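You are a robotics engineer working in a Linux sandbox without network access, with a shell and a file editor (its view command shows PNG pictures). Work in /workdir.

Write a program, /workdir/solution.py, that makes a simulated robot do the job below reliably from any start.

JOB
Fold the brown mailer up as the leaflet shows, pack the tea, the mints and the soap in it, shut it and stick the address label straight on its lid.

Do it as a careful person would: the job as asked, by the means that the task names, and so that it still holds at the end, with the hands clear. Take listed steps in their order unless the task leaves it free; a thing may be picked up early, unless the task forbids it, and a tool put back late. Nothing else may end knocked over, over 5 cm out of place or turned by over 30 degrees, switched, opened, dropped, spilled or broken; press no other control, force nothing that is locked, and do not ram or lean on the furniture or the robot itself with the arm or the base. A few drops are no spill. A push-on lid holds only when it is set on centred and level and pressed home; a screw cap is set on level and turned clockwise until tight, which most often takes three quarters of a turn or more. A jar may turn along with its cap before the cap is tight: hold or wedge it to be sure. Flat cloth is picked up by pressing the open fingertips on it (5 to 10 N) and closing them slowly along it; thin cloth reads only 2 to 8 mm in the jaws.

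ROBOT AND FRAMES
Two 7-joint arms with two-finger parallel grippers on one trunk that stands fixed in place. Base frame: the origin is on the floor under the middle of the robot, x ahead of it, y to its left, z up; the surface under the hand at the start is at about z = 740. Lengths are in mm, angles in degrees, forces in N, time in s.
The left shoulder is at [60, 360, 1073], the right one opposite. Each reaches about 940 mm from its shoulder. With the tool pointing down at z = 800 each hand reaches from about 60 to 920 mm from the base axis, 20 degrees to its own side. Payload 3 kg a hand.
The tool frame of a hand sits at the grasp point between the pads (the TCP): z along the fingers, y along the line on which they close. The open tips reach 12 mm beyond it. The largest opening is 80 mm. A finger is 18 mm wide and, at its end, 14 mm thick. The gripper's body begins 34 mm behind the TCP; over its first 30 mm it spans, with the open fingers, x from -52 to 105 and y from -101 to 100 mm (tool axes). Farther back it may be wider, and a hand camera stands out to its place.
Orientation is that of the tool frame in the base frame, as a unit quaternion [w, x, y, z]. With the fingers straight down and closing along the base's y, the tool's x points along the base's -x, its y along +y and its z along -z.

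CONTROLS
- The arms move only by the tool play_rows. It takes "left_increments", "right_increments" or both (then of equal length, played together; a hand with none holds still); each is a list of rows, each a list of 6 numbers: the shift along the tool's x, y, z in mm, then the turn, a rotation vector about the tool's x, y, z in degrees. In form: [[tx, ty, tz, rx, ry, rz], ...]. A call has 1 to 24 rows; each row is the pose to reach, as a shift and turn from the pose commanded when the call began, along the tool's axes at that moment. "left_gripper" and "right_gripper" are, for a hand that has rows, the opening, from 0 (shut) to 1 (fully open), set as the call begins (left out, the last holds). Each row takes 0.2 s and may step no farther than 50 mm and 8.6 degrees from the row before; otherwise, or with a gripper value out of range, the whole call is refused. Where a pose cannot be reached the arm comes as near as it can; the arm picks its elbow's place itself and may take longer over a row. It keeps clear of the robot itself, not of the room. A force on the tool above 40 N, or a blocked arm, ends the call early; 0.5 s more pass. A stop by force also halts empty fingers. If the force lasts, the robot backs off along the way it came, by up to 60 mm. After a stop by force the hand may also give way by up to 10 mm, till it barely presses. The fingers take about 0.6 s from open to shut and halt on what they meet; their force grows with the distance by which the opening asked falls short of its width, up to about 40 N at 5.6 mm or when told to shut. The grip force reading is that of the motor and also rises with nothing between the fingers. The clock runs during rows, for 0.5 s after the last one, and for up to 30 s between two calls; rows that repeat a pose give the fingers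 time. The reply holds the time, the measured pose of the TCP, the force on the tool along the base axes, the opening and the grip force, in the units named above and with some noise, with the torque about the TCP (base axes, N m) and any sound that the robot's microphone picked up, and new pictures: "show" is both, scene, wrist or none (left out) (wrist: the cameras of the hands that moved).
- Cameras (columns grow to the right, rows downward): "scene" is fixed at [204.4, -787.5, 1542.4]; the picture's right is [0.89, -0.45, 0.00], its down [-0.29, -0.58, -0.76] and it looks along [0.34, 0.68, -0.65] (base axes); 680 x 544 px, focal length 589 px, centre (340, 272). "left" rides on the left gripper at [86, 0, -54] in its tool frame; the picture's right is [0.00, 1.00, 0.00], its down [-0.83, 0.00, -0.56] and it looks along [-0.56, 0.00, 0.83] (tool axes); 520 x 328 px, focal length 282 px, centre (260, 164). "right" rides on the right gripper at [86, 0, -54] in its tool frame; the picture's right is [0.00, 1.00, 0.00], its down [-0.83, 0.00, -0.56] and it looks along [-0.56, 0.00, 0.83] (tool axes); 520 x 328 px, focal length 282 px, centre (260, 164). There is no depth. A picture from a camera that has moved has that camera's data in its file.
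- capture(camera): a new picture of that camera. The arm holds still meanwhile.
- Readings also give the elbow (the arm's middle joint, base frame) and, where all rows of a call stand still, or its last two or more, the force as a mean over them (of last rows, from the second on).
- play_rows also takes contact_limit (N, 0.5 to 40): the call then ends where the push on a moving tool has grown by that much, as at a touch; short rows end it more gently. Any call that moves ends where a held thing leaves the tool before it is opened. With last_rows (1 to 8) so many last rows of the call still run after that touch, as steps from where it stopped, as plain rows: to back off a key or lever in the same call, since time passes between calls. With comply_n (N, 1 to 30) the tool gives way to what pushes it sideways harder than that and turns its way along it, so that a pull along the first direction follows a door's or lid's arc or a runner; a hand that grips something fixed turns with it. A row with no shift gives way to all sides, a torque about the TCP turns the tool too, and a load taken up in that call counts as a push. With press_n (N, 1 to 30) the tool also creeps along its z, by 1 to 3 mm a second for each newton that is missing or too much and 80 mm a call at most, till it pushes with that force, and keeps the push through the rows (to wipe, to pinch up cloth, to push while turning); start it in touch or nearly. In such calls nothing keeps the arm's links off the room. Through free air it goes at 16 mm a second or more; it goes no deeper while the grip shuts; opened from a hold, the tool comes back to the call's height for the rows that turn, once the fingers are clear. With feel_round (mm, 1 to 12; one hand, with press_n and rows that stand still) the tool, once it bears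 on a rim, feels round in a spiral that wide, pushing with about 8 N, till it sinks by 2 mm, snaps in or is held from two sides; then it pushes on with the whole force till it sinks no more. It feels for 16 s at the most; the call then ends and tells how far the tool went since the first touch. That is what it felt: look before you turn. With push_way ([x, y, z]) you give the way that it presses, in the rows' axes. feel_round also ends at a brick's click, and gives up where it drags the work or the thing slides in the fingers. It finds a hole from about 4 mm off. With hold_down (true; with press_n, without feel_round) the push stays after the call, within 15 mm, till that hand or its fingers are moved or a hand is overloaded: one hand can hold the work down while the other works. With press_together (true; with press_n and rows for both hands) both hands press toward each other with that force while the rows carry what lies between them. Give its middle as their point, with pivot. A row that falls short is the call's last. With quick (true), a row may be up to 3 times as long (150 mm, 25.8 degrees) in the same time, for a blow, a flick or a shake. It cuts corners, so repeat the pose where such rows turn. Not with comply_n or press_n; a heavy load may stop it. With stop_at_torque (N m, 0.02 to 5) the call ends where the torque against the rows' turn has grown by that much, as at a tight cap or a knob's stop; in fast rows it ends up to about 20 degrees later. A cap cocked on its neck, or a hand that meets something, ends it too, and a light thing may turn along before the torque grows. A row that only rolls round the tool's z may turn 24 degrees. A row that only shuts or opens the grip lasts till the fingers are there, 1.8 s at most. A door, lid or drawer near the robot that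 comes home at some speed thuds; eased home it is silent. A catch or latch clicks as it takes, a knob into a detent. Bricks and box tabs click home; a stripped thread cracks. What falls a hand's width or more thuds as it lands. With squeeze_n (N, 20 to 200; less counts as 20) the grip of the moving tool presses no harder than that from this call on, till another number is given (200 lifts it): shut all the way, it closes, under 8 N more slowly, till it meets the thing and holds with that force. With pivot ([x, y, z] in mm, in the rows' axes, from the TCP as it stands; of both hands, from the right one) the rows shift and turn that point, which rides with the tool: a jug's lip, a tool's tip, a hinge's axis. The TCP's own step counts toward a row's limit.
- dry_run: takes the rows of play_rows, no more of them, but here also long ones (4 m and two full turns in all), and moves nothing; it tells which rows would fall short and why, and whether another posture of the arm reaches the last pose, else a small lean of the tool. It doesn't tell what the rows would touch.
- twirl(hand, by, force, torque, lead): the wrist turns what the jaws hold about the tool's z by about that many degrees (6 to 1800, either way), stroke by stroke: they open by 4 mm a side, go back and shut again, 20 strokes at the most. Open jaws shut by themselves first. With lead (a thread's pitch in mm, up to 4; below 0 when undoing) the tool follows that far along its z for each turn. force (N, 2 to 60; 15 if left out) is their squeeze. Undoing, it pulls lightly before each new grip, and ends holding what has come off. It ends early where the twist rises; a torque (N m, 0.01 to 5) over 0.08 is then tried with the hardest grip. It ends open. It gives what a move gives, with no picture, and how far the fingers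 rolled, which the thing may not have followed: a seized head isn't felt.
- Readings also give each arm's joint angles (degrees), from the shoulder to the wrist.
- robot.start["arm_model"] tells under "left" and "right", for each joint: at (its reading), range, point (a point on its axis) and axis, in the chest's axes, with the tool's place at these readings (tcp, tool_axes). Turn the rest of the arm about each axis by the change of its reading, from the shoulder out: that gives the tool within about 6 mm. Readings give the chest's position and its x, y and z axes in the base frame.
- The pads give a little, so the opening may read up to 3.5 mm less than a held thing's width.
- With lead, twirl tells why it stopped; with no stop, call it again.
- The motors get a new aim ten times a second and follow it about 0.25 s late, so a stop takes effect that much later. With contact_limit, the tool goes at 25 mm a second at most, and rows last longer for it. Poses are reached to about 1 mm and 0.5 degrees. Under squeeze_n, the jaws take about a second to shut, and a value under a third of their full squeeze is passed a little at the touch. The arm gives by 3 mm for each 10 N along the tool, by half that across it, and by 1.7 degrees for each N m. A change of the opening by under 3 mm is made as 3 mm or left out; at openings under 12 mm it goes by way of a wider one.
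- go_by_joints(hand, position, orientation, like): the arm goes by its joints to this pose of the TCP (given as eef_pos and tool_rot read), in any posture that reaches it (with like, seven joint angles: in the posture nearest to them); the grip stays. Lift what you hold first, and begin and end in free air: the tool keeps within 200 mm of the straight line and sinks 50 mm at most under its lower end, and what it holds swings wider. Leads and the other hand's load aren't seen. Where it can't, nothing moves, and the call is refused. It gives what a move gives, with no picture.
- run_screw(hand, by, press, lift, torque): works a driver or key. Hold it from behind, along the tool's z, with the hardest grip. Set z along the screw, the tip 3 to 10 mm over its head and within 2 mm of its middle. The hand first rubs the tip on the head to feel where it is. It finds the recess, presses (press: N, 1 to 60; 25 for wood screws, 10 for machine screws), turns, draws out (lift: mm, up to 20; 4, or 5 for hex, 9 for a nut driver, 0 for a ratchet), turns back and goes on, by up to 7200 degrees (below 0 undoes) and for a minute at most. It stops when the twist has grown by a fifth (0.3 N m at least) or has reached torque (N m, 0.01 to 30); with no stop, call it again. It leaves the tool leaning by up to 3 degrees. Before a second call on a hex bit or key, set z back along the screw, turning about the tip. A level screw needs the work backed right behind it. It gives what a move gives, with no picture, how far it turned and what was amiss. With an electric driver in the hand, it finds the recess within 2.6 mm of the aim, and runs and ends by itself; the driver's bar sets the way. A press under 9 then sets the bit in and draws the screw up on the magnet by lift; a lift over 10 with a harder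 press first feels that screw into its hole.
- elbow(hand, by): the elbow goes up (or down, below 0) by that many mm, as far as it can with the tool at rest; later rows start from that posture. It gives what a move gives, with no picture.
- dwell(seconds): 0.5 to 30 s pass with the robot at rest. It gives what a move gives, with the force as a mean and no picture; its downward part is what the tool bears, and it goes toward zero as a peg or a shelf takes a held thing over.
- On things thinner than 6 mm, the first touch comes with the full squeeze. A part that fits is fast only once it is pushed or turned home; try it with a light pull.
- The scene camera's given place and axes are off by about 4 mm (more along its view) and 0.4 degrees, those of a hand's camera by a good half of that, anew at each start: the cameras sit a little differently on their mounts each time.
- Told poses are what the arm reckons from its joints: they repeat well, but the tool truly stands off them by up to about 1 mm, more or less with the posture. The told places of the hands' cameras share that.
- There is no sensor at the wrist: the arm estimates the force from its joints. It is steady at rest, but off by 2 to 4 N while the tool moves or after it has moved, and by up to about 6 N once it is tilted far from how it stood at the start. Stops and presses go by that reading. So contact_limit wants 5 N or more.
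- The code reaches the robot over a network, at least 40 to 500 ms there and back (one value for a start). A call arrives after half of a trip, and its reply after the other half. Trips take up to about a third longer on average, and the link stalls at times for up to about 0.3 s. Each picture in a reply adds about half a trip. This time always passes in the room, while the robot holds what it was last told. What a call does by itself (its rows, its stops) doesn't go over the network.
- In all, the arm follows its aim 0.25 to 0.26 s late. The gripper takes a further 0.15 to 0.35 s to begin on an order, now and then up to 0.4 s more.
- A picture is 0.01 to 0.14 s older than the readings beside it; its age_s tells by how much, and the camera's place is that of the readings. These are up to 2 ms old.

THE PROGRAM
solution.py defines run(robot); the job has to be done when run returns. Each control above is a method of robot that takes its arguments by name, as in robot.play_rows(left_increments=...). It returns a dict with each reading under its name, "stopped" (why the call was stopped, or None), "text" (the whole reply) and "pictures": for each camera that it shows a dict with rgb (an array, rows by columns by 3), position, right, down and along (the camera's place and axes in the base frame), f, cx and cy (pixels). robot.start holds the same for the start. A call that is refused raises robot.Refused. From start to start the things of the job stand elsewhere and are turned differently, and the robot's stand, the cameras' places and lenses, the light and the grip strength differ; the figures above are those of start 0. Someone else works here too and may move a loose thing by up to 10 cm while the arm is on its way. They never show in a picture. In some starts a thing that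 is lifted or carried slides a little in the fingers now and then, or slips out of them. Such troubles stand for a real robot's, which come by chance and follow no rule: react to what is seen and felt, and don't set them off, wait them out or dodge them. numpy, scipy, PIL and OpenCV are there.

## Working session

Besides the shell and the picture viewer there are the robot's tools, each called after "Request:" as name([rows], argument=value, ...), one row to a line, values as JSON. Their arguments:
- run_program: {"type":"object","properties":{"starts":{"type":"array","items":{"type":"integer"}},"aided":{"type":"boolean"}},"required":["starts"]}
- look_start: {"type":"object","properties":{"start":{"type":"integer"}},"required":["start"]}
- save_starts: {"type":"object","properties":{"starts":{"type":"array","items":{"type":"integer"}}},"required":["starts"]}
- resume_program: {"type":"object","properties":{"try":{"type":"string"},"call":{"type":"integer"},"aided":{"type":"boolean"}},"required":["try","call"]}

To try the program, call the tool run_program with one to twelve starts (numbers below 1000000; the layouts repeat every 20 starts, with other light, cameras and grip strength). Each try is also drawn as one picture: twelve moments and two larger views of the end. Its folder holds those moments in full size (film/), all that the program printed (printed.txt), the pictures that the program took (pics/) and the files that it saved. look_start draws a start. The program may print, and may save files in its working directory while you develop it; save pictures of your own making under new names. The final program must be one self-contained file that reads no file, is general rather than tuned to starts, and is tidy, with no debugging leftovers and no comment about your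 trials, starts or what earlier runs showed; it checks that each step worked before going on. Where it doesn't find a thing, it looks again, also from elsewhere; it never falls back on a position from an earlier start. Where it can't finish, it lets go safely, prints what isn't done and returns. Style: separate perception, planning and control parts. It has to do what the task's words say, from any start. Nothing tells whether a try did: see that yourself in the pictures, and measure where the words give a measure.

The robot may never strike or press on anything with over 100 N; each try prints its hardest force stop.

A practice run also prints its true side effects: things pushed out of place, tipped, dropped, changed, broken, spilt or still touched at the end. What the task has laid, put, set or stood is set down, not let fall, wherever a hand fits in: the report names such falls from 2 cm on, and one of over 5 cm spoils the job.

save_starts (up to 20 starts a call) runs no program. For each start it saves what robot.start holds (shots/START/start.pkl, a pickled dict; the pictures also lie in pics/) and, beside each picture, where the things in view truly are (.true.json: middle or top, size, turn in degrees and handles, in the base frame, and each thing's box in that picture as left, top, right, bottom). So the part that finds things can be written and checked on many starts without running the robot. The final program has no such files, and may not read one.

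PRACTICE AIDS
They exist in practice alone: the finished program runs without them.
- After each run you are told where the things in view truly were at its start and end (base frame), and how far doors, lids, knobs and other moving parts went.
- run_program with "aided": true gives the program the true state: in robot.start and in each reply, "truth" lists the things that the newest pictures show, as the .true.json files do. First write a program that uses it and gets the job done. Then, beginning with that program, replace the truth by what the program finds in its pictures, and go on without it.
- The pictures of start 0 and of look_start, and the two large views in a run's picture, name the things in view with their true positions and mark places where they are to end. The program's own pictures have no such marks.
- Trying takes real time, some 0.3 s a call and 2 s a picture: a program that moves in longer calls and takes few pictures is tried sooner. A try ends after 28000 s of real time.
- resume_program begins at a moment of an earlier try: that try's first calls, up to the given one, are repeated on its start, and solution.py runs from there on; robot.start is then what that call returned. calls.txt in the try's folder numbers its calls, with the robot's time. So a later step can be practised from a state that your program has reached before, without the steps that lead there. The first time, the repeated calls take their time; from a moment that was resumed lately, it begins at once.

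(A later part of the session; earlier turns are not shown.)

```bash
cd /workdir && cat src/40_arm.py src/60_placement.py src/70_control.py
```

```text
# ======================================================================================
# Planning: the arms
# ======================================================================================

# The right arm as (length, offset, quarter twists) of its links and tool; the left arm mirrors it.
LINKS = [(0, 333, 0), (0, 0, -1), (0, 316, 1), (82.5, 0, 1), (-82.5, 384, -1), (0, 0, 1), (88, 0, 1), (0, 207, 0)]
JOINT_SIGN = vec(1, 1, 1, -1, 1, -1, 1)
JOINT_ZERO = vec(0, 0, 0, 0, 0, 180, 45)
JOINT_LOW = vec(-120, -70, -130, 30, -164, -33, -209)
JOINT_HIGH = vec(130, 99, 130, 174, 164, 179, 119)
TOOL_TURN = 135
ARM_FOOT = vec(60, -360, 740)
SHOULDER = ARM_FOOT + (0, 0, 333)
MIRROR = np.diag([1.0, -1, 1, 1])
# Balls that cover an arm: link (7 is the tool), centre in the link's frame, radius.
BALLS = np.array(
    [(2, 0, 0, z, 62) for z in (-220, -145, -70)] + [(3, 0, 0, z, 62) for z in (-50, 50)]
    + [(1, 0, 0, z, 80) for z in (-65, 65)]
    + [(4, 0, 0, z, 60) for z in (-290, -215)] + [(4, 0, 82, z, 38) for z in (-160, -115, -70)]
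    + [(4, 0, 75, 0, 62), (6, 40, 40, 82, 30)] + [(5, 0, 0, z, 52) for z in (-65, 5)]
    + [(6, 0, 0, z, 48) for z in (-40, 10, 60)]
    + [(7, 0, y, z, 27) for y in (-80, -40, 0, 40, 80) for z in (-58, -95)]
    + [(7, 90, 0, -63, 19), (7, 55, 0, -82, 12), (7, -36, 0, -63, 24)]
    + [(7, 0, side * y, z, 13) for side in SIDES for y, z in ((12, 1), (44, 1), (56, -22))], float)
RADII = BALLS[:, 4]
UPPER_ARM, ON_LINKS, ON_HAND = BALLS[:, 0] < 4, BALLS[:, 0] < 6, BALLS[:, 0] == 7
NEAR_SHOULDER, NEAR_WRIST = BALLS[:, 0] < 3, ~UPPER_ARM & (BALLS[:, 3] > -200)


def link_frames(joints):
    """Frames (3 x 4) of the right arm's links and tool, for any stack of postures."""
    angles = [*np.moveaxis(np.radians(JOINT_SIGN * joints + JOINT_ZERO), -1, 0)[..., None], math.radians(TOOL_TURN)]
    frames = np.empty((*joints.shape[:-1], 8, 3, 4))
    x, y, z, origin = *np.eye(3), ARM_FOOT
    for i, (length, offset, twist) in enumerate(LINKS):
        if twist:
            y, z = twist * z, -twist * y
        origin = origin + length * x + offset * z
        c, s = np.cos(angles[i]), np.sin(angles[i])
        x, y = c * x + s * y, c * y - s * x
        for column, values in enumerate((x, y, z, origin)):
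            frames[..., i, :, column] = values
    return frames


def as_right(hand, poses):
    return poses if hand == 'right' else MIRROR @ poses @ MIRROR


def tool_pose(hand, joints):
    return as_right(hand, np.vstack([link_frames(joints)[7], (0, 0, 0, 1)]))


def arm_balls(hand, joints):
    frames = link_frames(joints)[..., BALLS[:, 0].astype(int), :, :]
    centres = np.einsum('...bij,bj->...bi', frames, lifted(BALLS[:, 1:4], 1))
    return centres if hand == 'right' else centres * (1, -1, 1)


def ball_gaps(balls_a, balls_b, radii_a=RADII, radii_b=RADII):
    squares = (balls_a ** 2).sum(-1)[..., None] + (balls_b ** 2).sum(-1)[..., None, :]
    return np.sqrt(abs(squares - 2 * balls_a @ balls_b.swapaxes(-1, -2))) - radii_a[:, None] - radii_b


def postures_at(goals, spacing):
    """The right arm's postures at the tool's poses, for a row of angles of its last joint: (pose index, joints)."""
    def dot(a, b):
        return (a * b).sum(-1, keepdims=True)

    def shoulder_from_wrist(elbow):
        return 82.5 - 82.5 * np.cos(elbow) - 316 * np.sin(elbow), 82.5 * np.sin(elbow) - 316 * np.cos(elbow) - 384

    last = np.arange(JOINT_LOW[6] + spacing / 2, JOINT_HIGH[6], spacing) + JOINT_ZERO[6]
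    q7, wrist_way, shoulder_way = np.array(list(itertools.product(np.radians(last), SIDES, SIDES))).T[..., None]
    tool_x, tool_y, tool_z, point = np.moveaxis(goals[:, None, :3], -1, 0)
    turn = q7 + math.radians(TOOL_TURN)
    x6, y6 = np.cos(turn) * tool_x - np.sin(turn) * tool_y, -tool_z
    reach = SHOULDER - point + 207 * tool_z + 88 * x6
    elbows = np.radians(np.linspace(-178, -28, 300))
    q4 = np.interp(np.sqrt(dot(reach, reach)), np.hypot(*shoulder_from_wrist(elbows)), elbows, np.nan, np.nan)
    across, along = shoulder_from_wrist(q4)
    share = along / np.hypot(dot(reach, x6), dot(reach, y6))
    q6 = np.arctan2(dot(reach, x6), dot(reach, y6)) + wrist_way * np.arccos(np.where(abs(share) <= 1, share, np.nan))
    x5, y4 = np.cos(q6) * x6 - np.sin(q6) * y6, np.sin(q6) * x6 + np.cos(q6) * y6
    x4 = (reach - along * y4) / across
    q5 = np.arctan2(-dot(x5, np.cross(x4, y4)), dot(x5, x4))
    x3, z3 = np.cos(q4) * x4 - np.sin(q4) * y4, np.sin(q4) * x4 + np.cos(q4) * y4
    q1 = np.arctan2(shoulder_way * z3[..., 1:2], shoulder_way * z3[..., :1])
    q2 = shoulder_way * np.arccos(z3[..., 2:].clip(-1, 1))
    q3 = np.arctan2(shoulder_way * np.cross(z3, x3)[..., 2:], -shoulder_way * x3[..., 2:])
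    angles = np.degrees(np.concatenate(np.broadcast_arrays(q1, q2, q3, q4, q5, q6, q7), -1))
    joints = JOINT_LOW + (JOINT_SIGN * (angles - JOINT_ZERO) - JOINT_LOW) % 360
    valid = (joints < JOINT_HIGH).all(-1)
    return np.nonzero(valid)[0], joints[valid]


def followed(joints, goals):
    """The postures that the right arm takes for nearby poses: it moves its joints as little as it can."""
    for _ in range(2):
        frames = link_frames(joints)
        tool, axes = frames[:, 7], frames[:, :7, :, 2] * JOINT_SIGN[:, None]
        miss = np.c_[(goals[:, :3, 3] - tool[..., 3]) / 1000, np.cross(tool[..., :3], goals[:, :3, :3], axis=1).sum(2) / 2]
        effect = np.concatenate([np.cross(axes, tool[:, None, :, 3] - frames[:, :7, :, 3]) / 1000, axes], 2)
        change = effect @ np.linalg.solve(effect.swapaxes(1, 2) @ effect + 1e-6 * np.eye(6), miss[..., None])
        joints = joints + np.degrees(change[..., 0])
    return joints


def joint_tracks(hand, paths, spacing):
    """The ways in which an arm can follow each of the paths: (path index, joints along it, degrees to spare)."""
    paths = as_right(hand, paths)
    index, joints = postures_at(paths[:, 0], spacing)
    tracks = np.repeat(joints[:, None], paths.shape[1], 1)
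    spare, alive = np.full(len(index), 25.0), np.arange(len(index))
    for k in range(paths.shape[1]):
        before = tracks[alive, max(k - 1, 0)]
        tracks[alive, k] = joints = followed(before, paths[index[alive], k])
        margins = np.minimum(joints - JOINT_LOW, JOINT_HIGH - joints)
        # Postures are less certain where the upper arm stands upright, and where the elbow is nearly straight.
        margins[:, (0, 2)] *= (abs(joints[:, 1:2]) / 30).clip(0.4, 1)
        stretch = 0.75 * (joints[:, 3] - JOINT_LOW[3])
        spare[alive] = np.c_[margins, stretch, 40 - 1.2 * abs(joints - before), spare[alive]].min(1)
        alive = alive[spare[alive] > 1]
    return index[alive], tracks[alive], spare[alive]
# ======================================================================================
# Planning: which arm does what, in which posture, and where the mailer has to be for it
# ======================================================================================

AS_IS, FLIP = np.eye(4), pose(axes=rot_z(180))
EITHER = (AS_IS, FLIP)
PARKED = vec(-3, -23, 0, 134, 0, 69, -93)
# A merit is the least of a plan's margins, in degrees for joints and in steps of 2 mm for distances.
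GOOD, BEARABLE = 9, 3


class Leg:
    """A hand's path, mirrored to a side and an end; the hand may be turned in itself by any of the turns.

    The other hand rests at the end of the leg before, or leaves from there, during all of this one or the given
    share of it. A grip is the pose in the mailer's frame at which the hand carries it along.
    """

    def __init__(self, path, side=1, end=1, turns=(AS_IS,), leave=(), shared=1.0, grip=None, at_feeder=False, origin=AS_IS):
        few = path[:1]
        for hand_pose in path[1:]:
            if len(spaced(few[-1], [hand_pose], 25, 7)) > 1 or hand_pose is path[-1]:
                few.append(hand_pose)
        work = few[:1] + spaced(few[0], few[1:], 50, 14)
        samples = np.unique(np.linspace(0, len(work) - 1, len(work) // 3 + 2).round().astype(int))
        self.path = np.array(work + spaced(work[-1], leave, 80, 14))
        self.checked = np.r_[samples, len(work):len(self.path)]
        self.rest, self.shared, self.at_feeder = len(samples) - 1, math.ceil(shared * len(samples)), at_feeder
        self.before = origin @ np.diag([side, end, 1.0, 1])
        self.carried = np.eye(4)[None] if grip is None else self.before @ self.path[self.checked] @ np.linalg.inv(grip)
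        self.afters = [turn @ np.diag([1, side * end, 1.0, 1]) for turn in turns]


# A leg as planned: the hand, its first posture, and what stands before and after each of the leg's poses.
Post = namedtuple('Post', 'hand joints before after')
# Legs that the hands take in turn to work on a subject; spots of the mailer that have to lie on the table;
# who may begin; points that the mailer passes on the way.
Act = namedtuple('Act', 'subject legs spots hands sweep', defaults=((), HANDS, np.zeros((0, 3))))
Option = namedtuple('Option', 'merit posts balls')
Plan = namedtuple('Plan', 'merit act posts')


def hand_balls(poses):
    return moved(poses, BALLS[ON_HAND, 1:4])


def arm_clearance(balls, room, feeder=True):
    """How clear an arm is of the room, the table and itself."""
    rest = balls[..., ~UPPER_ARM & ~ON_HAND, :], RADII[~UPPER_ARM & ~ON_HAND]
    own = ball_gaps(balls[..., NEAR_SHOULDER, :], balls[..., NEAR_WRIST, :], RADII[NEAR_SHOULDER], RADII[NEAR_WRIST])
    return np.min([(room.clearance(rest[0]) - rest[1]).min(-1), (rest[0][..., 2] - rest[1]).min(-1) - TABLE - 8,
                   (room.clearance(balls[..., ON_HAND, :], feeder) - RADII[ON_HAND]).min(-1),
                   2 * own.min((-1, -2)) - 8], 0)


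def leg_options(leg, hand, frames, room, standing, spacing):
    """The ways to take a leg, best first, for each of the frames (a dict) that has any."""
    cases = [(key, after) for key in frames for after in leg.afters]
    paths = np.array([frames[key] @ leg.before @ leg.path @ after for key, after in cases])
    clear = (room.clearance(hand_balls(paths[:, leg.checked]), not leg.at_feeder) - RADII[ON_HAND]).min((1, 2))
    free = np.nonzero(clear > 2 * BEARABLE)[0]
    index, tracks, spare = joint_tracks(hand, paths[free], spacing)
    index, balls = free[index], arm_balls(hand, tracks[:, leg.checked])
    merits = np.minimum(spare, arm_clearance(balls, room, not leg.at_feeder).min(1) / 2)
    for joints in (joints for name, joints in room.shunned if name == hand):
        merits = np.where(abs(tracks[:, 0] - joints).max(1) < 15, np.minimum(merits, BEARABLE + 1.5), merits)
    strain = abs(tracks[:, 0] - PARKED)[:, :6].max(1) / 60
    options = {}
    for i in np.argsort(strain - merits):
        key, after = cases[index[i]]
        if merits[i] > BEARABLE and len(options.get(key, ())) < 40:
            gaps = ball_gaps(balls[i][:, ON_LINKS], moved(frames[key] @ leg.carried, standing), RADII[ON_LINKS], 0)
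            merit = min(merits[i], gaps.min(initial=99) / 2)
            post = Post(hand, tracks[i, 0], leg.before, after)
            options.setdefault(key, []).append(Option(merit - strain[i] / 4, [post], balls[i]))
    return options


def chained(earlier, later, leg):
    """Each later option after the earlier one that suits it best. The hands themselves miss each other by their paths."""
    result = []
    for option in later:
        best = Option(BEARABLE, None, None)
        for before in earlier:
            if min(before.merit, option.merit) > best.merit:
                gaps = ball_gaps(option.balls[:leg.shared], before.balls[:, None])[..., ~np.outer(ON_HAND, ON_HAND)]
                merit = min(before.merit, option.merit, gaps.min() / 2)
                if merit > best.merit:
                    best = Option(merit, before.posts + option.posts, option.balls[leg.rest:])
        result += [best] if best.posts else []
    return sorted(result, key=lambda option: -option.merit)


def best_plans(acts, shape, frames, room, spacing=20):
    """The best plan for each of the frames at which one of the acts can be done on a mailer of that shape."""
    outline = shape.outline_points(45) if shape else np.zeros((0, 3))
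    plans = {}
    for act in acts:
        for first in act.hands:
            hands = [first, OTHER[first]] * len(act.legs)
            left = {key: frame for key, frame in frames.items() if plans.get(key, (0,))[0] < 2 * GOOD
                    and all(room.inland(moved(frame, (*spot, 0))) > 8 for spot in act.spots)}
            options = []
            for leg, hand in reversed(list(zip(act.legs, hands))):
                options.insert(0, leg_options(leg, hand, left, room, outline[outline[:, 2] > 30], spacing) if left else {})
                left = {key: left[key] for key in options[0]}
            for key in left:
                chain = [Option(99, [], arm_balls(OTHER[first], PARKED[None]))]
                for i, leg in enumerate(act.legs):
                    chain = chained(chain, options[i][key], leg)
                if chain and chain[0].merit > plans.get(key, (0,))[0]:
                    plans[key] = Plan(chain[0].merit, act, chain[0].posts)
    return plans


def best_plan(acts, shape, frame, room):
    return best_plans(acts, shape, {0: frame}, room, 6).get(0)


def points_passed(plan, frame):
    """Centres and radii of balls that cover what the hands and the mailer pass through."""
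    balls = [hand_balls(frame @ post.before @ leg.path @ post.after) for leg, post in zip(plan.act.legs, plan.posts)]
    return (np.vstack([np.vstack(balls).reshape(-1, 3), moved(frame, plan.act.sweep)]),
            np.r_[np.tile(RADII[ON_HAND], sum(map(len, balls))), np.zeros(len(plan.act.sweep))])


def free_places(name, taken, mailer, room):
    """Places for an item clear of the points taken and of the other things, the most out of the way first."""
    place = room.items[name].place
    spots = lifted(CELLS[::6, ::6].reshape(-1, 2), TABLE + CARD)
    outline = lifted(moved(mailer.frame, mailer.outline_points())[:, :2], TABLE)
    spare = np.min([room.inland(spots) - 50, room.clearance(spots) - 65,
                    *[ball_gaps(spots, points, np.zeros(len(spots)), gap).min(1) for points, gap in ((taken, 72), (outline, 110))],
                    *[box_distance(spots, item.place, ITEM_SIZES[other]) - 65
                      for other, item in room.items.items() if other != name]], 0)
    worth = abs(spots[:, 1]) + 3 * np.minimum(spare, 25) - 0.4 * np.linalg.norm(spots[:, :2] - place[:2], axis=1)
    return [vec(*spots[i, :2], place[2]) for i in np.argsort(-worth) if spare[i] > 0]


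def way_between(hand, start, goal, other_joints, room, mailer_points, hanging=0):
    """Postures in a row from start to goal that keep the arm and what hangs from it clear, or None."""
    other = arm_balls(OTHER[hand], other_joints)
    shares = np.linspace(0, 1, 13)[:, None]
    middle = (start + goal) / 2
    vias = np.r_[[middle, PARKED], middle + np.random.default_rng(0).normal((0, -15, 0, 0, 0, 0, 0), 22, (250, 7))]
    vias = vias.clip(JOINT_LOW + 5, JOINT_HIGH - 5)
    best = (-15, None)
    for via in sorted(vias, key=lambda via: np.linalg.norm(via - middle)):
        track = np.r_[start + shares * (via - start), via + shares[1:] * (goal - via)]
        balls = arm_balls(hand, track)
        load = link_frames(track)[:, 7, None, :, 3] * (1, 1 if hand == 'right' else -1, 1)
        balls, radii = np.concatenate([balls, load], 1), np.r_[RADII, hanging]
        clear = np.min([arm_clearance(balls[:, :-1], room), room.clearance(load[:, 0]) - hanging,
                        ball_gaps(balls, other, radii).min((1, 2)), (balls[..., 2] - radii).min(1) - TABLE - 25,
                        ball_gaps(balls, mailer_points, radii, 0).min((1, 2), initial=99)], 0)
        rising = 4 * np.arange(len(track))
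        wanted = np.minimum(np.minimum(clear[0] + rising, clear[-1] + rising[::-1]) - 4, 35)
        best = max(best, ((clear - wanted).min(), [goal] if np.allclose(via, middle) else [via, goal]), key=lambda way: way[0])
        if best[0] >= 0:
            break
    return best[1]


class Floor:
    """The places to which the mailer, shaped as it is, can be slid, and the routes there."""

    AXES = np.arange(220, 781, 20.0), np.arange(-320, 401, 20.0), np.arange(-180, 180, 5.0)

    def __init__(self, mailer, room):
        self.start = mailer.place
        self.places = np.stack(np.meshgrid(*self.AXES, indexing='ij'), -1).reshape(-1, 3)
        outline = mailer.outline_points(40)
        free = room.clearance(lifted(CELLS.reshape(-1, 2), TABLE + CARD)).reshape(CELLS.shape[:2])
        shifts = lifted(self.places[::len(self.AXES[2]), :2], 0)[:, None]
        self.margins = np.stack([np.minimum(room.read(free, points).min(1), room.inland(points.mean(1)) / 2 - 20)
                                 for yaw in self.AXES[2] for points in [shifts + outline @ rot_z(yaw).T]], 1).ravel()
        toll = 1 + (np.maximum(25 - self.margins, 0) / 6) ** 2 + 200 * (self.margins < 0)
        nodes = np.arange(len(self.places)).reshape([len(axis) for axis in self.AXES])
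        padded = np.pad(np.pad(nodes, ((1, 1), (1, 1), (0, 0)), 'edge'), ((0, 0), (0, 0), (1, 1)), 'wrap')
        steps = np.array(list(itertools.product((-1, 0, 1), repeat=3)))
        neighbours = np.lib.stride_tricks.sliding_window_view(padded, (3, 3, 3)).reshape(-1, len(steps))
        weights = toll[neighbours] * np.linalg.norm(steps * (20, 20, 14), axis=1)
        graph = sparse.csr_matrix((weights.ravel(), neighbours.ravel(), np.arange(0, weights.size + 1, len(steps))))
        self.costs, self.came_from = sparse.csgraph.dijkstra(graph, indices=self.nearest(self.start), return_predecessors=True)

    def nearest(self, place):
        return int(np.linalg.norm(np.c_[self.places[:, :2] - place[:2], wrapped(self.places[:, 2] - place[2])], axis=1).argmin())

    def route(self, goal):
        nodes = [self.nearest(goal)]
        while self.came_from[nodes[-1]] >= 0:
            nodes.append(self.came_from[nodes[-1]])
        places = np.vstack([self.start, self.places[nodes[-2:0:-1]], goal])
        places[:, 2] = np.unwrap(places[:, 2], period=360)
        places[1:-1] = (places[:-2] + places[1:-1] + places[2:]) / 3
        return list(places)

    def best_for(self, stages, needed, room):
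        """The place that suits so many of the stages (acts, shape) as are needed, and as many later ones as it can."""
        usable = (self.margins > 12) & (self.costs < 4000) & (self.places[:, 2] % 10 == 0)
        usable &= (self.places[:, 0] + self.places[:, 1]) % 40 == 0
        nodes = sorted(np.nonzero(usable)[0], key=lambda node: self.costs[node])
        scores = {}
        for batch in np.split(nodes, [500, 1500, 3500]):
            merits = dict.fromkeys(batch, math.inf)
            for acts, shape in stages[:needed]:
                plans = best_plans(acts, shape, {node: frame_of(self.places[node]) for node in merits}, room)
                merits = {node: min(merits[node], plan.merit) for node, plan in plans.items()}
            scores.update({node: self.costs[node] + 150 * max(14 - merit, 0) for node, merit in merits.items()})
            if sum(merit > GOOD for merit in merits.values()) > 20:
                break
        if not scores:
            return self.best_for(stages, needed - 1, room) if needed > 1 else None
        frames = {node: frame_of(self.places[node]) for node in sorted(scores, key=scores.get)[:300]}
        for acts, shape in stages[needed:]:
            plans = best_plans(acts, shape, frames, room)
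            for node in frames:
                scores[node] += 50 * max(12 - plans[node].merit, 0) if node in plans else 600
        return self.places[min(frames, key=scores.get)]
# ======================================================================================
# Control
# ======================================================================================

class Setback(Exception):
    """A step did not go as planned."""


class Arms:
    """The two arms. aims holds the poses that they were last told."""

    def __init__(self, robot):
        self.robot, self.reply = robot, robot.start
        self.aims = {hand: self.pose(hand) for hand in HANDS}
        self.clicks, self.last_moved = 0, HANDS[0]

    def pose(self, hand):
        w, x, y, z = self.reply[hand + '_tool_rot']
        return pose(self.reply[hand + '_eef_pos'], Rotation.from_quat((x, y, z, w)).as_matrix())

    def joints(self, hand):
        return vec(*self.reply[hand + '_joint angles'])

    def opening(self, hand):
        return self.reply[hand + '_grip_width']

    def give(self, hand):
        """How far the hand is pushed off its aim."""
        return self.pose(hand)[:3, 3] - self.aims[hand][:3, 3]

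    def play(self, hand, rows, opening, options):
        """One call of rows; tells why it ended early, if it did."""
        shifts = np.linalg.inv(self.aims[hand]) @ np.array(rows)
        arguments = {hand + '_increments': [[*map(float, shift[:3, 3]), *map(float, turn_of(shift[:3, :3]))] for shift in shifts]}
        if opening is not None:
            arguments[hand + '_gripper'] = min(float(opening) / 80, 1)
        if 'press_n' in options:
            arguments['push_way'] = [float(-value) for value in self.aims[hand][2, :3]]
        self.reply, self.last_moved = self.robot.play_rows(**arguments, **options), hand
        lines = self.reply['text'].splitlines()
        self.clicks += sum(line.count('click') for line in lines if line.startswith('heard'))
        trouble = self.reply['stopped'] or next((line for line in lines if 'out of reach' in line), None)
        self.aims[hand] = self.pose(hand) if trouble else rows[-1]
        if self.reply['stopped'] and OTHER[hand] in self.reply['stopped']:
            self.aims[OTHER[hand]] = self.pose(OTHER[hand])
        return trouble

    def follow(self, hand, poses, opening=None, step=45, turn=8, carrying=False, **options):
        """Takes the hand through the poses, in rows of at most this step and turn."""
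        rows = spaced(self.aims[hand], poses, step, turn)
        for _ in range(len(rows) // 24 + 4):
            batch = rows[:24]
            trouble = self.play(hand, batch, opening, options)
            if trouble and (carrying or 'held thing' not in trouble):
                raise Setback(trouble)
            if trouble:
                reached = np.argmin([np.linalg.norm((row - self.aims[hand]) * (150, 150, 150, 1)) for row in batch])
                rows = spaced(self.aims[hand], rows[reached:], step, turn)
            else:
                rows = rows[24:]
            if not rows:
                return
        raise Setback('the hand keeps stopping')

    def withdraw(self, hand, letting_go):
        """Backs out along the fingers and rises."""
        if self.pose(hand)[2, 3] < TABLE + 230:
            if letting_go:
                self.follow(hand, [self.aims[hand]] * 3, self.opening(hand) + 12, squeeze_n=200)
            out = backed(self.aims[hand], 60)
            for goal in (out, raised(out, max(TABLE + 230 - out[2, 3], 0))):
                with contextlib.suppress(Setback):
                    self.follow(hand, [goal], step=20)

    def swing_to(self, hand, goal, splits=3):
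        """Goes by the joints to a posture, in strokes short enough to keep to the straight way between them."""
        start = self.joints(hand)
        strokes = math.ceil((abs(goal - start) / (70, 70, 70, 70, 110, 110, 220)).max())
        for joints in np.linspace(start, goal, strokes + 1)[1:]:
            target = tool_pose(hand, joints)
            x, y, z, w = map(float, Rotation.from_matrix(target[:3, :3]).as_quat())
            try:
                self.reply = self.robot.go_by_joints(hand=hand, position=target[:3, 3].tolist(), orientation=[w, x, y, z],
                                                     like=joints.tolist())
            except self.robot.Refused as refusal:
                if not splits:
                    raise Setback(str(refusal)) from None
                self.swing_to(hand, (self.joints(hand) + joints) / 2, splits - 1)
                self.swing_to(hand, joints, splits - 1)
            self.aims[hand] = self.pose(hand)
            if self.reply['stopped']:
                raise Setback(self.reply['stopped'])
```

```bash
cd /workdir && cat src/75_bench.py; cat dv; cat build; cat lg; cat pm; ls dev tmp | head -120
```

```text
# What a hand carries, how far that reaches from it, and the way along which it was taken up.
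Load = namedtuple('Load', 'what hand reach way')


class Hand:
    """A hand at a planned leg. It is given poses as the leg was, and takes them where the thing now is."""

    def __init__(self, bench, post, frame=None):
        self.bench, self.arms, self.post, self.name, self.frame = bench, bench.arms, post, post.hand, frame

    @property
    def before(self):
        return (self.bench.mailer.frame if self.frame is None else self.frame) @ self.post.before

    @property
    def aim(self):
        return np.linalg.inv(self.before) @ self.arms.aims[self.name] @ np.linalg.inv(self.post.after)

    @property
    def give(self):
        return self.arms.give(self.name) @ self.before[:3, :3]

    @property
    def opening(self):
        return self.arms.opening(self.name)

    @contextlib.contextmanager
    def noting_failure(self):
        try:
            yield
        except Setback:
            self.bench.room.shunned.append((self.name, self.post.joints))
            raise

    def arrive(self):
        with self.noting_failure():
            self.bench.travel(self.name, self.post.joints)

    def follow(self, poses, opening=None, **options):
        with self.noting_failure():
            self.arms.follow(self.name, list(self.before @ np.array(poses) @ self.post.after), opening, **options)

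    def feel(self, poses, step, force):
        """Follows the poses, but only till the hand meets this force."""
        with contextlib.suppress(Setback):
            self.arms.follow(self.name, list(self.before @ np.array(poses) @ self.post.after), step=step, contact_limit=force)

    def grip(self, opening, **options):
        self.follow([self.aim] * 4, opening, **options)

    def touch(self, contact, opening=80, looking=True):
        """Comes down on a spot of the mailer, after a last look at whether it is still there."""
        self.arrive()
        self.follow([raised(contact, 25)], opening, step=30)
        if looking:
            self.bench.confirm(OTHER[self.name])
        self.follow([raised(contact, 6)], step=10)
        self.follow([raised(contact, -1)], step=1.5)

    def pinch(self, grasp, opening, **options):
        """Goes over an edge of the mailer along the fingers, after a last look at whether it is still there, and grips it."""
        self.arrive()
        self.follow([backed(grasp, 45)], opening, step=30)
        self.bench.confirm(OTHER[self.name])
        self.follow([grasp], step=15)
        self.grip(0, **options)

    def press(self, force, poses=None, hold=True):
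        """Presses down with this force, on the spot or along the poses; with hold, till the hand is moved."""
        self.follow(poses or [self.aim] * 6, step=6, turn=2, press_n=force, hold_down=hold)

    def rise(self, height):
        with contextlib.suppress(Setback):
            self.follow([raised(self.aim, height)])


class Bench:
    """What is known of the table, and the means to look at it, get about over it and arrange it."""

    # Where the right hand looks round from; the left one mirrors it.
    LOOKOUTS = [pose((480, -200, 1030), facing(-110)), pose((340, -280, 1150), facing(170)), pose((640, -230, 1100), facing(-10))]

    def __init__(self, robot):
        self.arms, self.eyes = Arms(robot), Eyes(robot)
        self.room = Room(CELLS[..., 0] >= 0, CELLS[..., 0] < 0)
        self.mailer, self.unsure, self.shapes = MAILER, [], []
        self.load = None
        self.label_taken = self.label_stuck = False

    def free_hands(self):
        return [hand for hand in HANDS if not (self.load and self.load.hand.name == hand)]

    # ---- Getting about.

    def travel(self, hand, joints):
        hanging = 0 if hand in self.free_hands() else self.load.reach
        points = np.zeros((0, 3)) if self.mailer.place is None else moved(self.mailer.frame, self.mailer.outline_points(30))
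        for stops in ([joints], [PARKED, joints]):
            ways = [way_between(hand, start, goal, self.arms.joints(OTHER[hand]), self.room, points, hanging)
                    for start, goal in itertools.pairwise([self.arms.joints(hand), *stops])]
            if all(ways):
                for posture in itertools.chain(*ways):
                    self.arms.swing_to(hand, posture)
                return
        raise Setback(f'no clear way for the {hand} arm')

    def park(self, hand=None):
        """Takes one arm, or both, to where it is out of the way and its camera sees the table."""
        if hand is None:
            first = self.arms.last_moved
            with contextlib.suppress(Setback):
                self.park(first)
            self.park(OTHER[first])
            self.park(first)
        elif abs(self.arms.joints(hand) - PARKED).max() > 8:
            self.travel(hand, PARKED)

    def stand_back(self):
        hands = self.arms.last_moved, OTHER[self.arms.last_moved]
        self.check_load()
        for hand in hands:
            with contextlib.suppress(Setback):
                self.arms.withdraw(hand, hand in self.free_hands())
        with contextlib.suppress(Setback):
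            self.park()

    # ---- Looking.

    def views(self, *hands):
        return [self.eyes.view(hand).confine(self.room) for hand in hands or HANDS]

    def views_all_round(self):
        views = []
        self.park()
        for hand in HANDS:
            for lookout in self.LOOKOUTS:
                postures = postures_at(lookout[None], 10)[1]
                self.travel(hand, postures[abs(postures - PARKED)[:, :6].max(1).argmin()])
                views += self.views(hand)
            self.park(hand)
            views += self.views(hand)
        return views

    def survey(self):
        """Reads the room, finds the things and corrects the cameras' mounts by the flat mailer's edges."""
        views = self.views_all_round()
        self.room = read_room(views)
        views = [view.confine(self.room) for view in views]
        fit = search(MAILER, views, 'card', self.room)
        fit = fit and fit_edges(fit.thing, views, 'card', calibrate=True)
        if not trusted(fit):
            raise Setback('the mailer is not to be seen')
        self.mailer = fit.thing
        self.room.items = {name: refound(new_item(name), views, name, self.room) for name in ITEM_SIZES}
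        self.room.feeder = refound(new_feeder(), views, 'white', self.room)
        if not all([self.room.feeder, *self.room.items.values()]):
            self.room.items, self.mailer = {}, MAILER
            raise Setback('not all of the things are to be seen')

    def expect(self, *hinges, shapes=()):
        """Names the hinges that the next look has to measure, and other shapes that the mailer may have by then."""
        self.unsure += [hinge for hinge in hinges if hinge not in self.unsure]
        self.shapes += shapes

    def settle(self, mailer):
        self.mailer, self.unsure, self.shapes = mailer, [], []

    def look(self):
        self.park()
        for look in (self.views, self.views_all_round):
            views = look()
            mailer = read_mailer([self.mailer, *self.shapes], views, self.room, self.unsure)
            if mailer:
                break
        else:
            raise Setback('the mailer is not to be made out')
        square = [flap for flap in FLAPS if mailer.stands(flap)] + ['lid', 'tuck'] * mailer.shut
        self.settle(mailer.like(angles=dict.fromkeys(square, 90)))
        self.follow_things(views)
        return views

    def follow_things(self, views):
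        room = self.room
        for name, item in list(room.items.items()):
            if self.load and self.load.what == name:
                continue
            room.items[name] = refound(item, views, name, room) or item
            if self.mailer.boxed and lies_inside(name, self.mailer, views):
                del room.items[name]
        if not self.label_taken:
            room.feeder = refound(room.feeder, views, 'white', room) or room.feeder

    def confirm(self, hand):
        """Makes sure that the mailer is still where it was seen: with this hand's camera, if need be with both."""
        views = []
        for camera in (hand, OTHER[hand]):
            views += self.views(camera)
            fit = fit_edges(self.mailer, views, 'card')
            if trusted(fit) and distance_between(fit.thing.place, self.mailer.place) < 8:
                return
        if trusted(fit) or (fit.edges > 30 and fit.share < 0.6):
            raise Setback('the mailer has moved')

    # ---- Arranging.

    def prepare(self, *stages, needed=1, merit=GOOD):
        """Makes so many of the stages (acts, shape) possible as are needed, if need be by sliding the mailer to a
        place that also suits the later ones. Gives what the first act works on, and its hands.
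        """
        goal = None
        for _ in range(8):
            plan, *later = [best_plan(*stage, self.mailer.frame, self.room) for stage in stages[:needed]]
            if goal is None and not all(each and each.merit > merit for each in (plan, *later)):
                goal = Floor(self.mailer, self.room).best_for(stages, needed, self.room)
            slide = None
            if goal is not None and distance_between(goal, self.mailer.place) > (20 if plan else 4):
                slide = plan_slide(self.mailer, goal, self.room, self.free_hands())
            if not (slide or plan):
                break
            if not self.load and self.make_room(slide or plan):
                continue
            if not slide:
                return plan.act.subject, *[Hand(self, post) for post in plan.posts]
            self.slide(slide)
        raise Setback('no place found at which the arms can do the next step')

    def slide(self, plan):
        (path, opening), hand = plan.act.subject, Hand(self, plan.posts[0], self.mailer.frame)
        if opening is None:
            hand.touch(path[0])
            hand.press(10, path, hold=False)
        else:
            hand.pinch(path[0], opening, squeeze_n=20)
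            hand.follow(path, step=12, turn=3, carrying=True)
            hand.grip(opening, squeeze_n=200)
        self.mailer = self.mailer.like(place_of(self.mailer.frame @ path[-1] @ np.linalg.inv(path[0])))
        hand.follow([backed(path[-1], 110)], step=25)
        self.look()

    def make_room(self, plan):
        """Moves an item that is in the way of the plan, if there is one."""
        points, radii = points_passed(plan, self.mailer.frame)
        name = next((name for name, gap in self.room.items_near(points, radii).items() if gap < 12), None)
        if name is None:
            return False
        frames = dict(enumerate(map(frame_of, free_places(name, points[points[:, 2] < TABLE + 60], self.mailer, self.room))))
        plans = best_plans(grasp_acts(name, hands_in_reach(name, self.room)), None, frames, self.room)
        if not plans:
            raise Setback(f'no free place for the {name}')
        spot = min(plans, key=lambda key: (plans[key].merit < GOOD, key))
        hand = Hand(self, plans[spot].posts[0], frames[spot])
        self.pick(name, (hand.name,))
        self.load = self.load._replace(hand=hand)
        self.room.items[name] = new_item(name).like(place_of(hand.frame))
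        self.put_back()
        self.look()
        return True

    # ---- Carrying.

    def pick(self, name, hands):
        """Takes an item off the table with one of the hands."""
        grasp, width = item_grasp(name), ITEM_SIZES[name][1]
        for _ in range(4):
            item = self.room.items[name]
            plan = best_plan(grasp_acts(name, hands), None, item.frame, self.room)
            if not plan:
                raise Setback(f'the {name} is out of reach')
            hand = Hand(self, plan.posts[0], item.frame)
            self.park(OTHER[hand.name])
            hand.arrive()
            hand.follow([raised(grasp, 40)], width + 22, step=25)
            seen = refound(item, self.views(hand.name), name, self.room)
            if seen and distance_between(seen.place, item.place) < 8:
                break
            hand.rise(ITEM_HOVER)
            self.room.items[name] = (refound(item, self.views(), name, self.room)
                                     or refound(item, self.views_all_round(), name, self.room) or item)
        else:
            raise Setback(f'the {name} is not to be found')
        hand.frame = seen.frame
        hand.follow([raised(grasp, 25), grasp], step=5, contact_limit=8)
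        hand.grip(0, squeeze_n=20)
        if abs(hand.opening - width) > 5:
            raise Setback(f'the {name} is not in the jaws')
        self.load = Load(name, hand, 45, [grasp, raised(grasp, 10), raised(grasp, ITEM_HOVER)])
        hand.follow(self.load.way[2:], step=25, carrying=True)

    def check_load(self):
        """Tells whether a load is held, and forgets one that has slipped out."""
        if self.load and self.load.what in ITEM_SIZES and self.load.hand.opening < ITEM_SIZES[self.load.what][1] - 8:
            self.load = None
        return bool(self.load)

    def put(self, hand, way):
        """Sets the load down at the end of the way, or where it touches just before, and goes back along the way."""
        hand.follow(way[:-1], step=25, carrying=True)
        if not self.check_load():
            raise Setback('it has slipped out of the jaws')
        hand.feel(way[-1:], 2, 6)
        self.load = None
        hand.grip(hand.opening + 9, squeeze_n=200)
        hand.follow(way[-2::-1], step=20)

    def put_back(self):
        self.load.hand.arrive()
        self.put(self.load.hand, self.load.way[::-1])
#!/usr/bin/env python
# dv [RUN CALL] [stop=STEP] [x=FILE]: builds solution.py with the dev tail
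import sys,glob,pickle,zlib,base64,os
os.chdir('/workdir'); a=[x for x in sys.argv[1:] if '=' not in x]; o=dict(x.split('=') for x in sys.argv[1:] if '=' in x)
tail=open('dev/tail.py').read()
if a:
    f=open(glob.glob(f'runs/{a[0]}*')[0]+'/states.pkl','rb')
    while (d:=pickle.load(f))['n']!=int(a[1]): pass
    tail=tail.replace('STATE=None','STATE=%r'%base64.b64encode(zlib.compress(pickle.dumps(d))).decode())
if 'stop' in o: tail=tail.replace('STOP=None','STOP=%r'%o['stop'])
open('solution.py','w').write('\n\n'.join([open(f).read() for f in sorted(glob.glob('src/*.py'))]+[tail]+([open(o['x']).read()] if 'x' in o else [])))
#!/bin/bash
# ./build [extra files]: joins src/*.py into solution.py
cd /workdir; python - "$@" <<'P'
import glob,sys
open('solution.py','w').write('\n\n'.join(open(f).read() for f in sorted(glob.glob('src/*.py'))+sys.argv[1:]))
P
#!/bin/bash
for d in /workdir/runs/$1*/; do echo "--- $(basename $d)"; cut -c1-${2:-200} $d/log.txt; done
#!/bin/bash
# pm RUN FROM TO [width]: moves without joints and the other hand's force
awk -v a=$2 -v b=$3 '$1>=a && $1<=b' /workdir/runs/$1*/moves.txt | sed -E 's/, /,/g; s/play //; s/rows=/n/; s/ q=\[[^]]*\]//; s/ oF=\[[^]]*\]//' | cut -c1-${4:-170}; echo
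dev:
fake.py
fake2.py
geo.py
kin.py
opt.py
tail.py

tmp:
a.png
arm_old.py
b.png
body.py
body2.py
caps.py
col.py
dry2.pkl
e1.py
e10.py
e11.py
e12.py
e2.py
e3.py
e4.py
e5.py
e6.py
e7.py
e8.py
e9.py
ed.py
fk
fkall.sh
fksum.py
gp.py
lay.py
lays.py
lib0.py
lib1.py
log.txt
maps.py
mont.py
moves.txt
o.txt
o1
o2
p1.py
p2.py
rect.py
s1.py
sc0.png
sc12.png
sc18.png
sc6.png
sub.py
sv.py
t1.py
t10.py
t11.py
t12.py
t13.py
t14.py
t15.py
t16.py
t17.py
t18.py
t19.py
t2.py
t20.py
t21.py
t22.py
t23.py
t24.py
t25.py
t3.py
t4.py
t5.py
t6.py
t7.py
t8.py
t9.py
top.txt
truth.py
wb_10.pkl
wb_12.pkl
wb_13.pkl
wb_15.pkl
wb_16.pkl
wb_2.pkl
wb_9.pkl
why.py
x1.py
```

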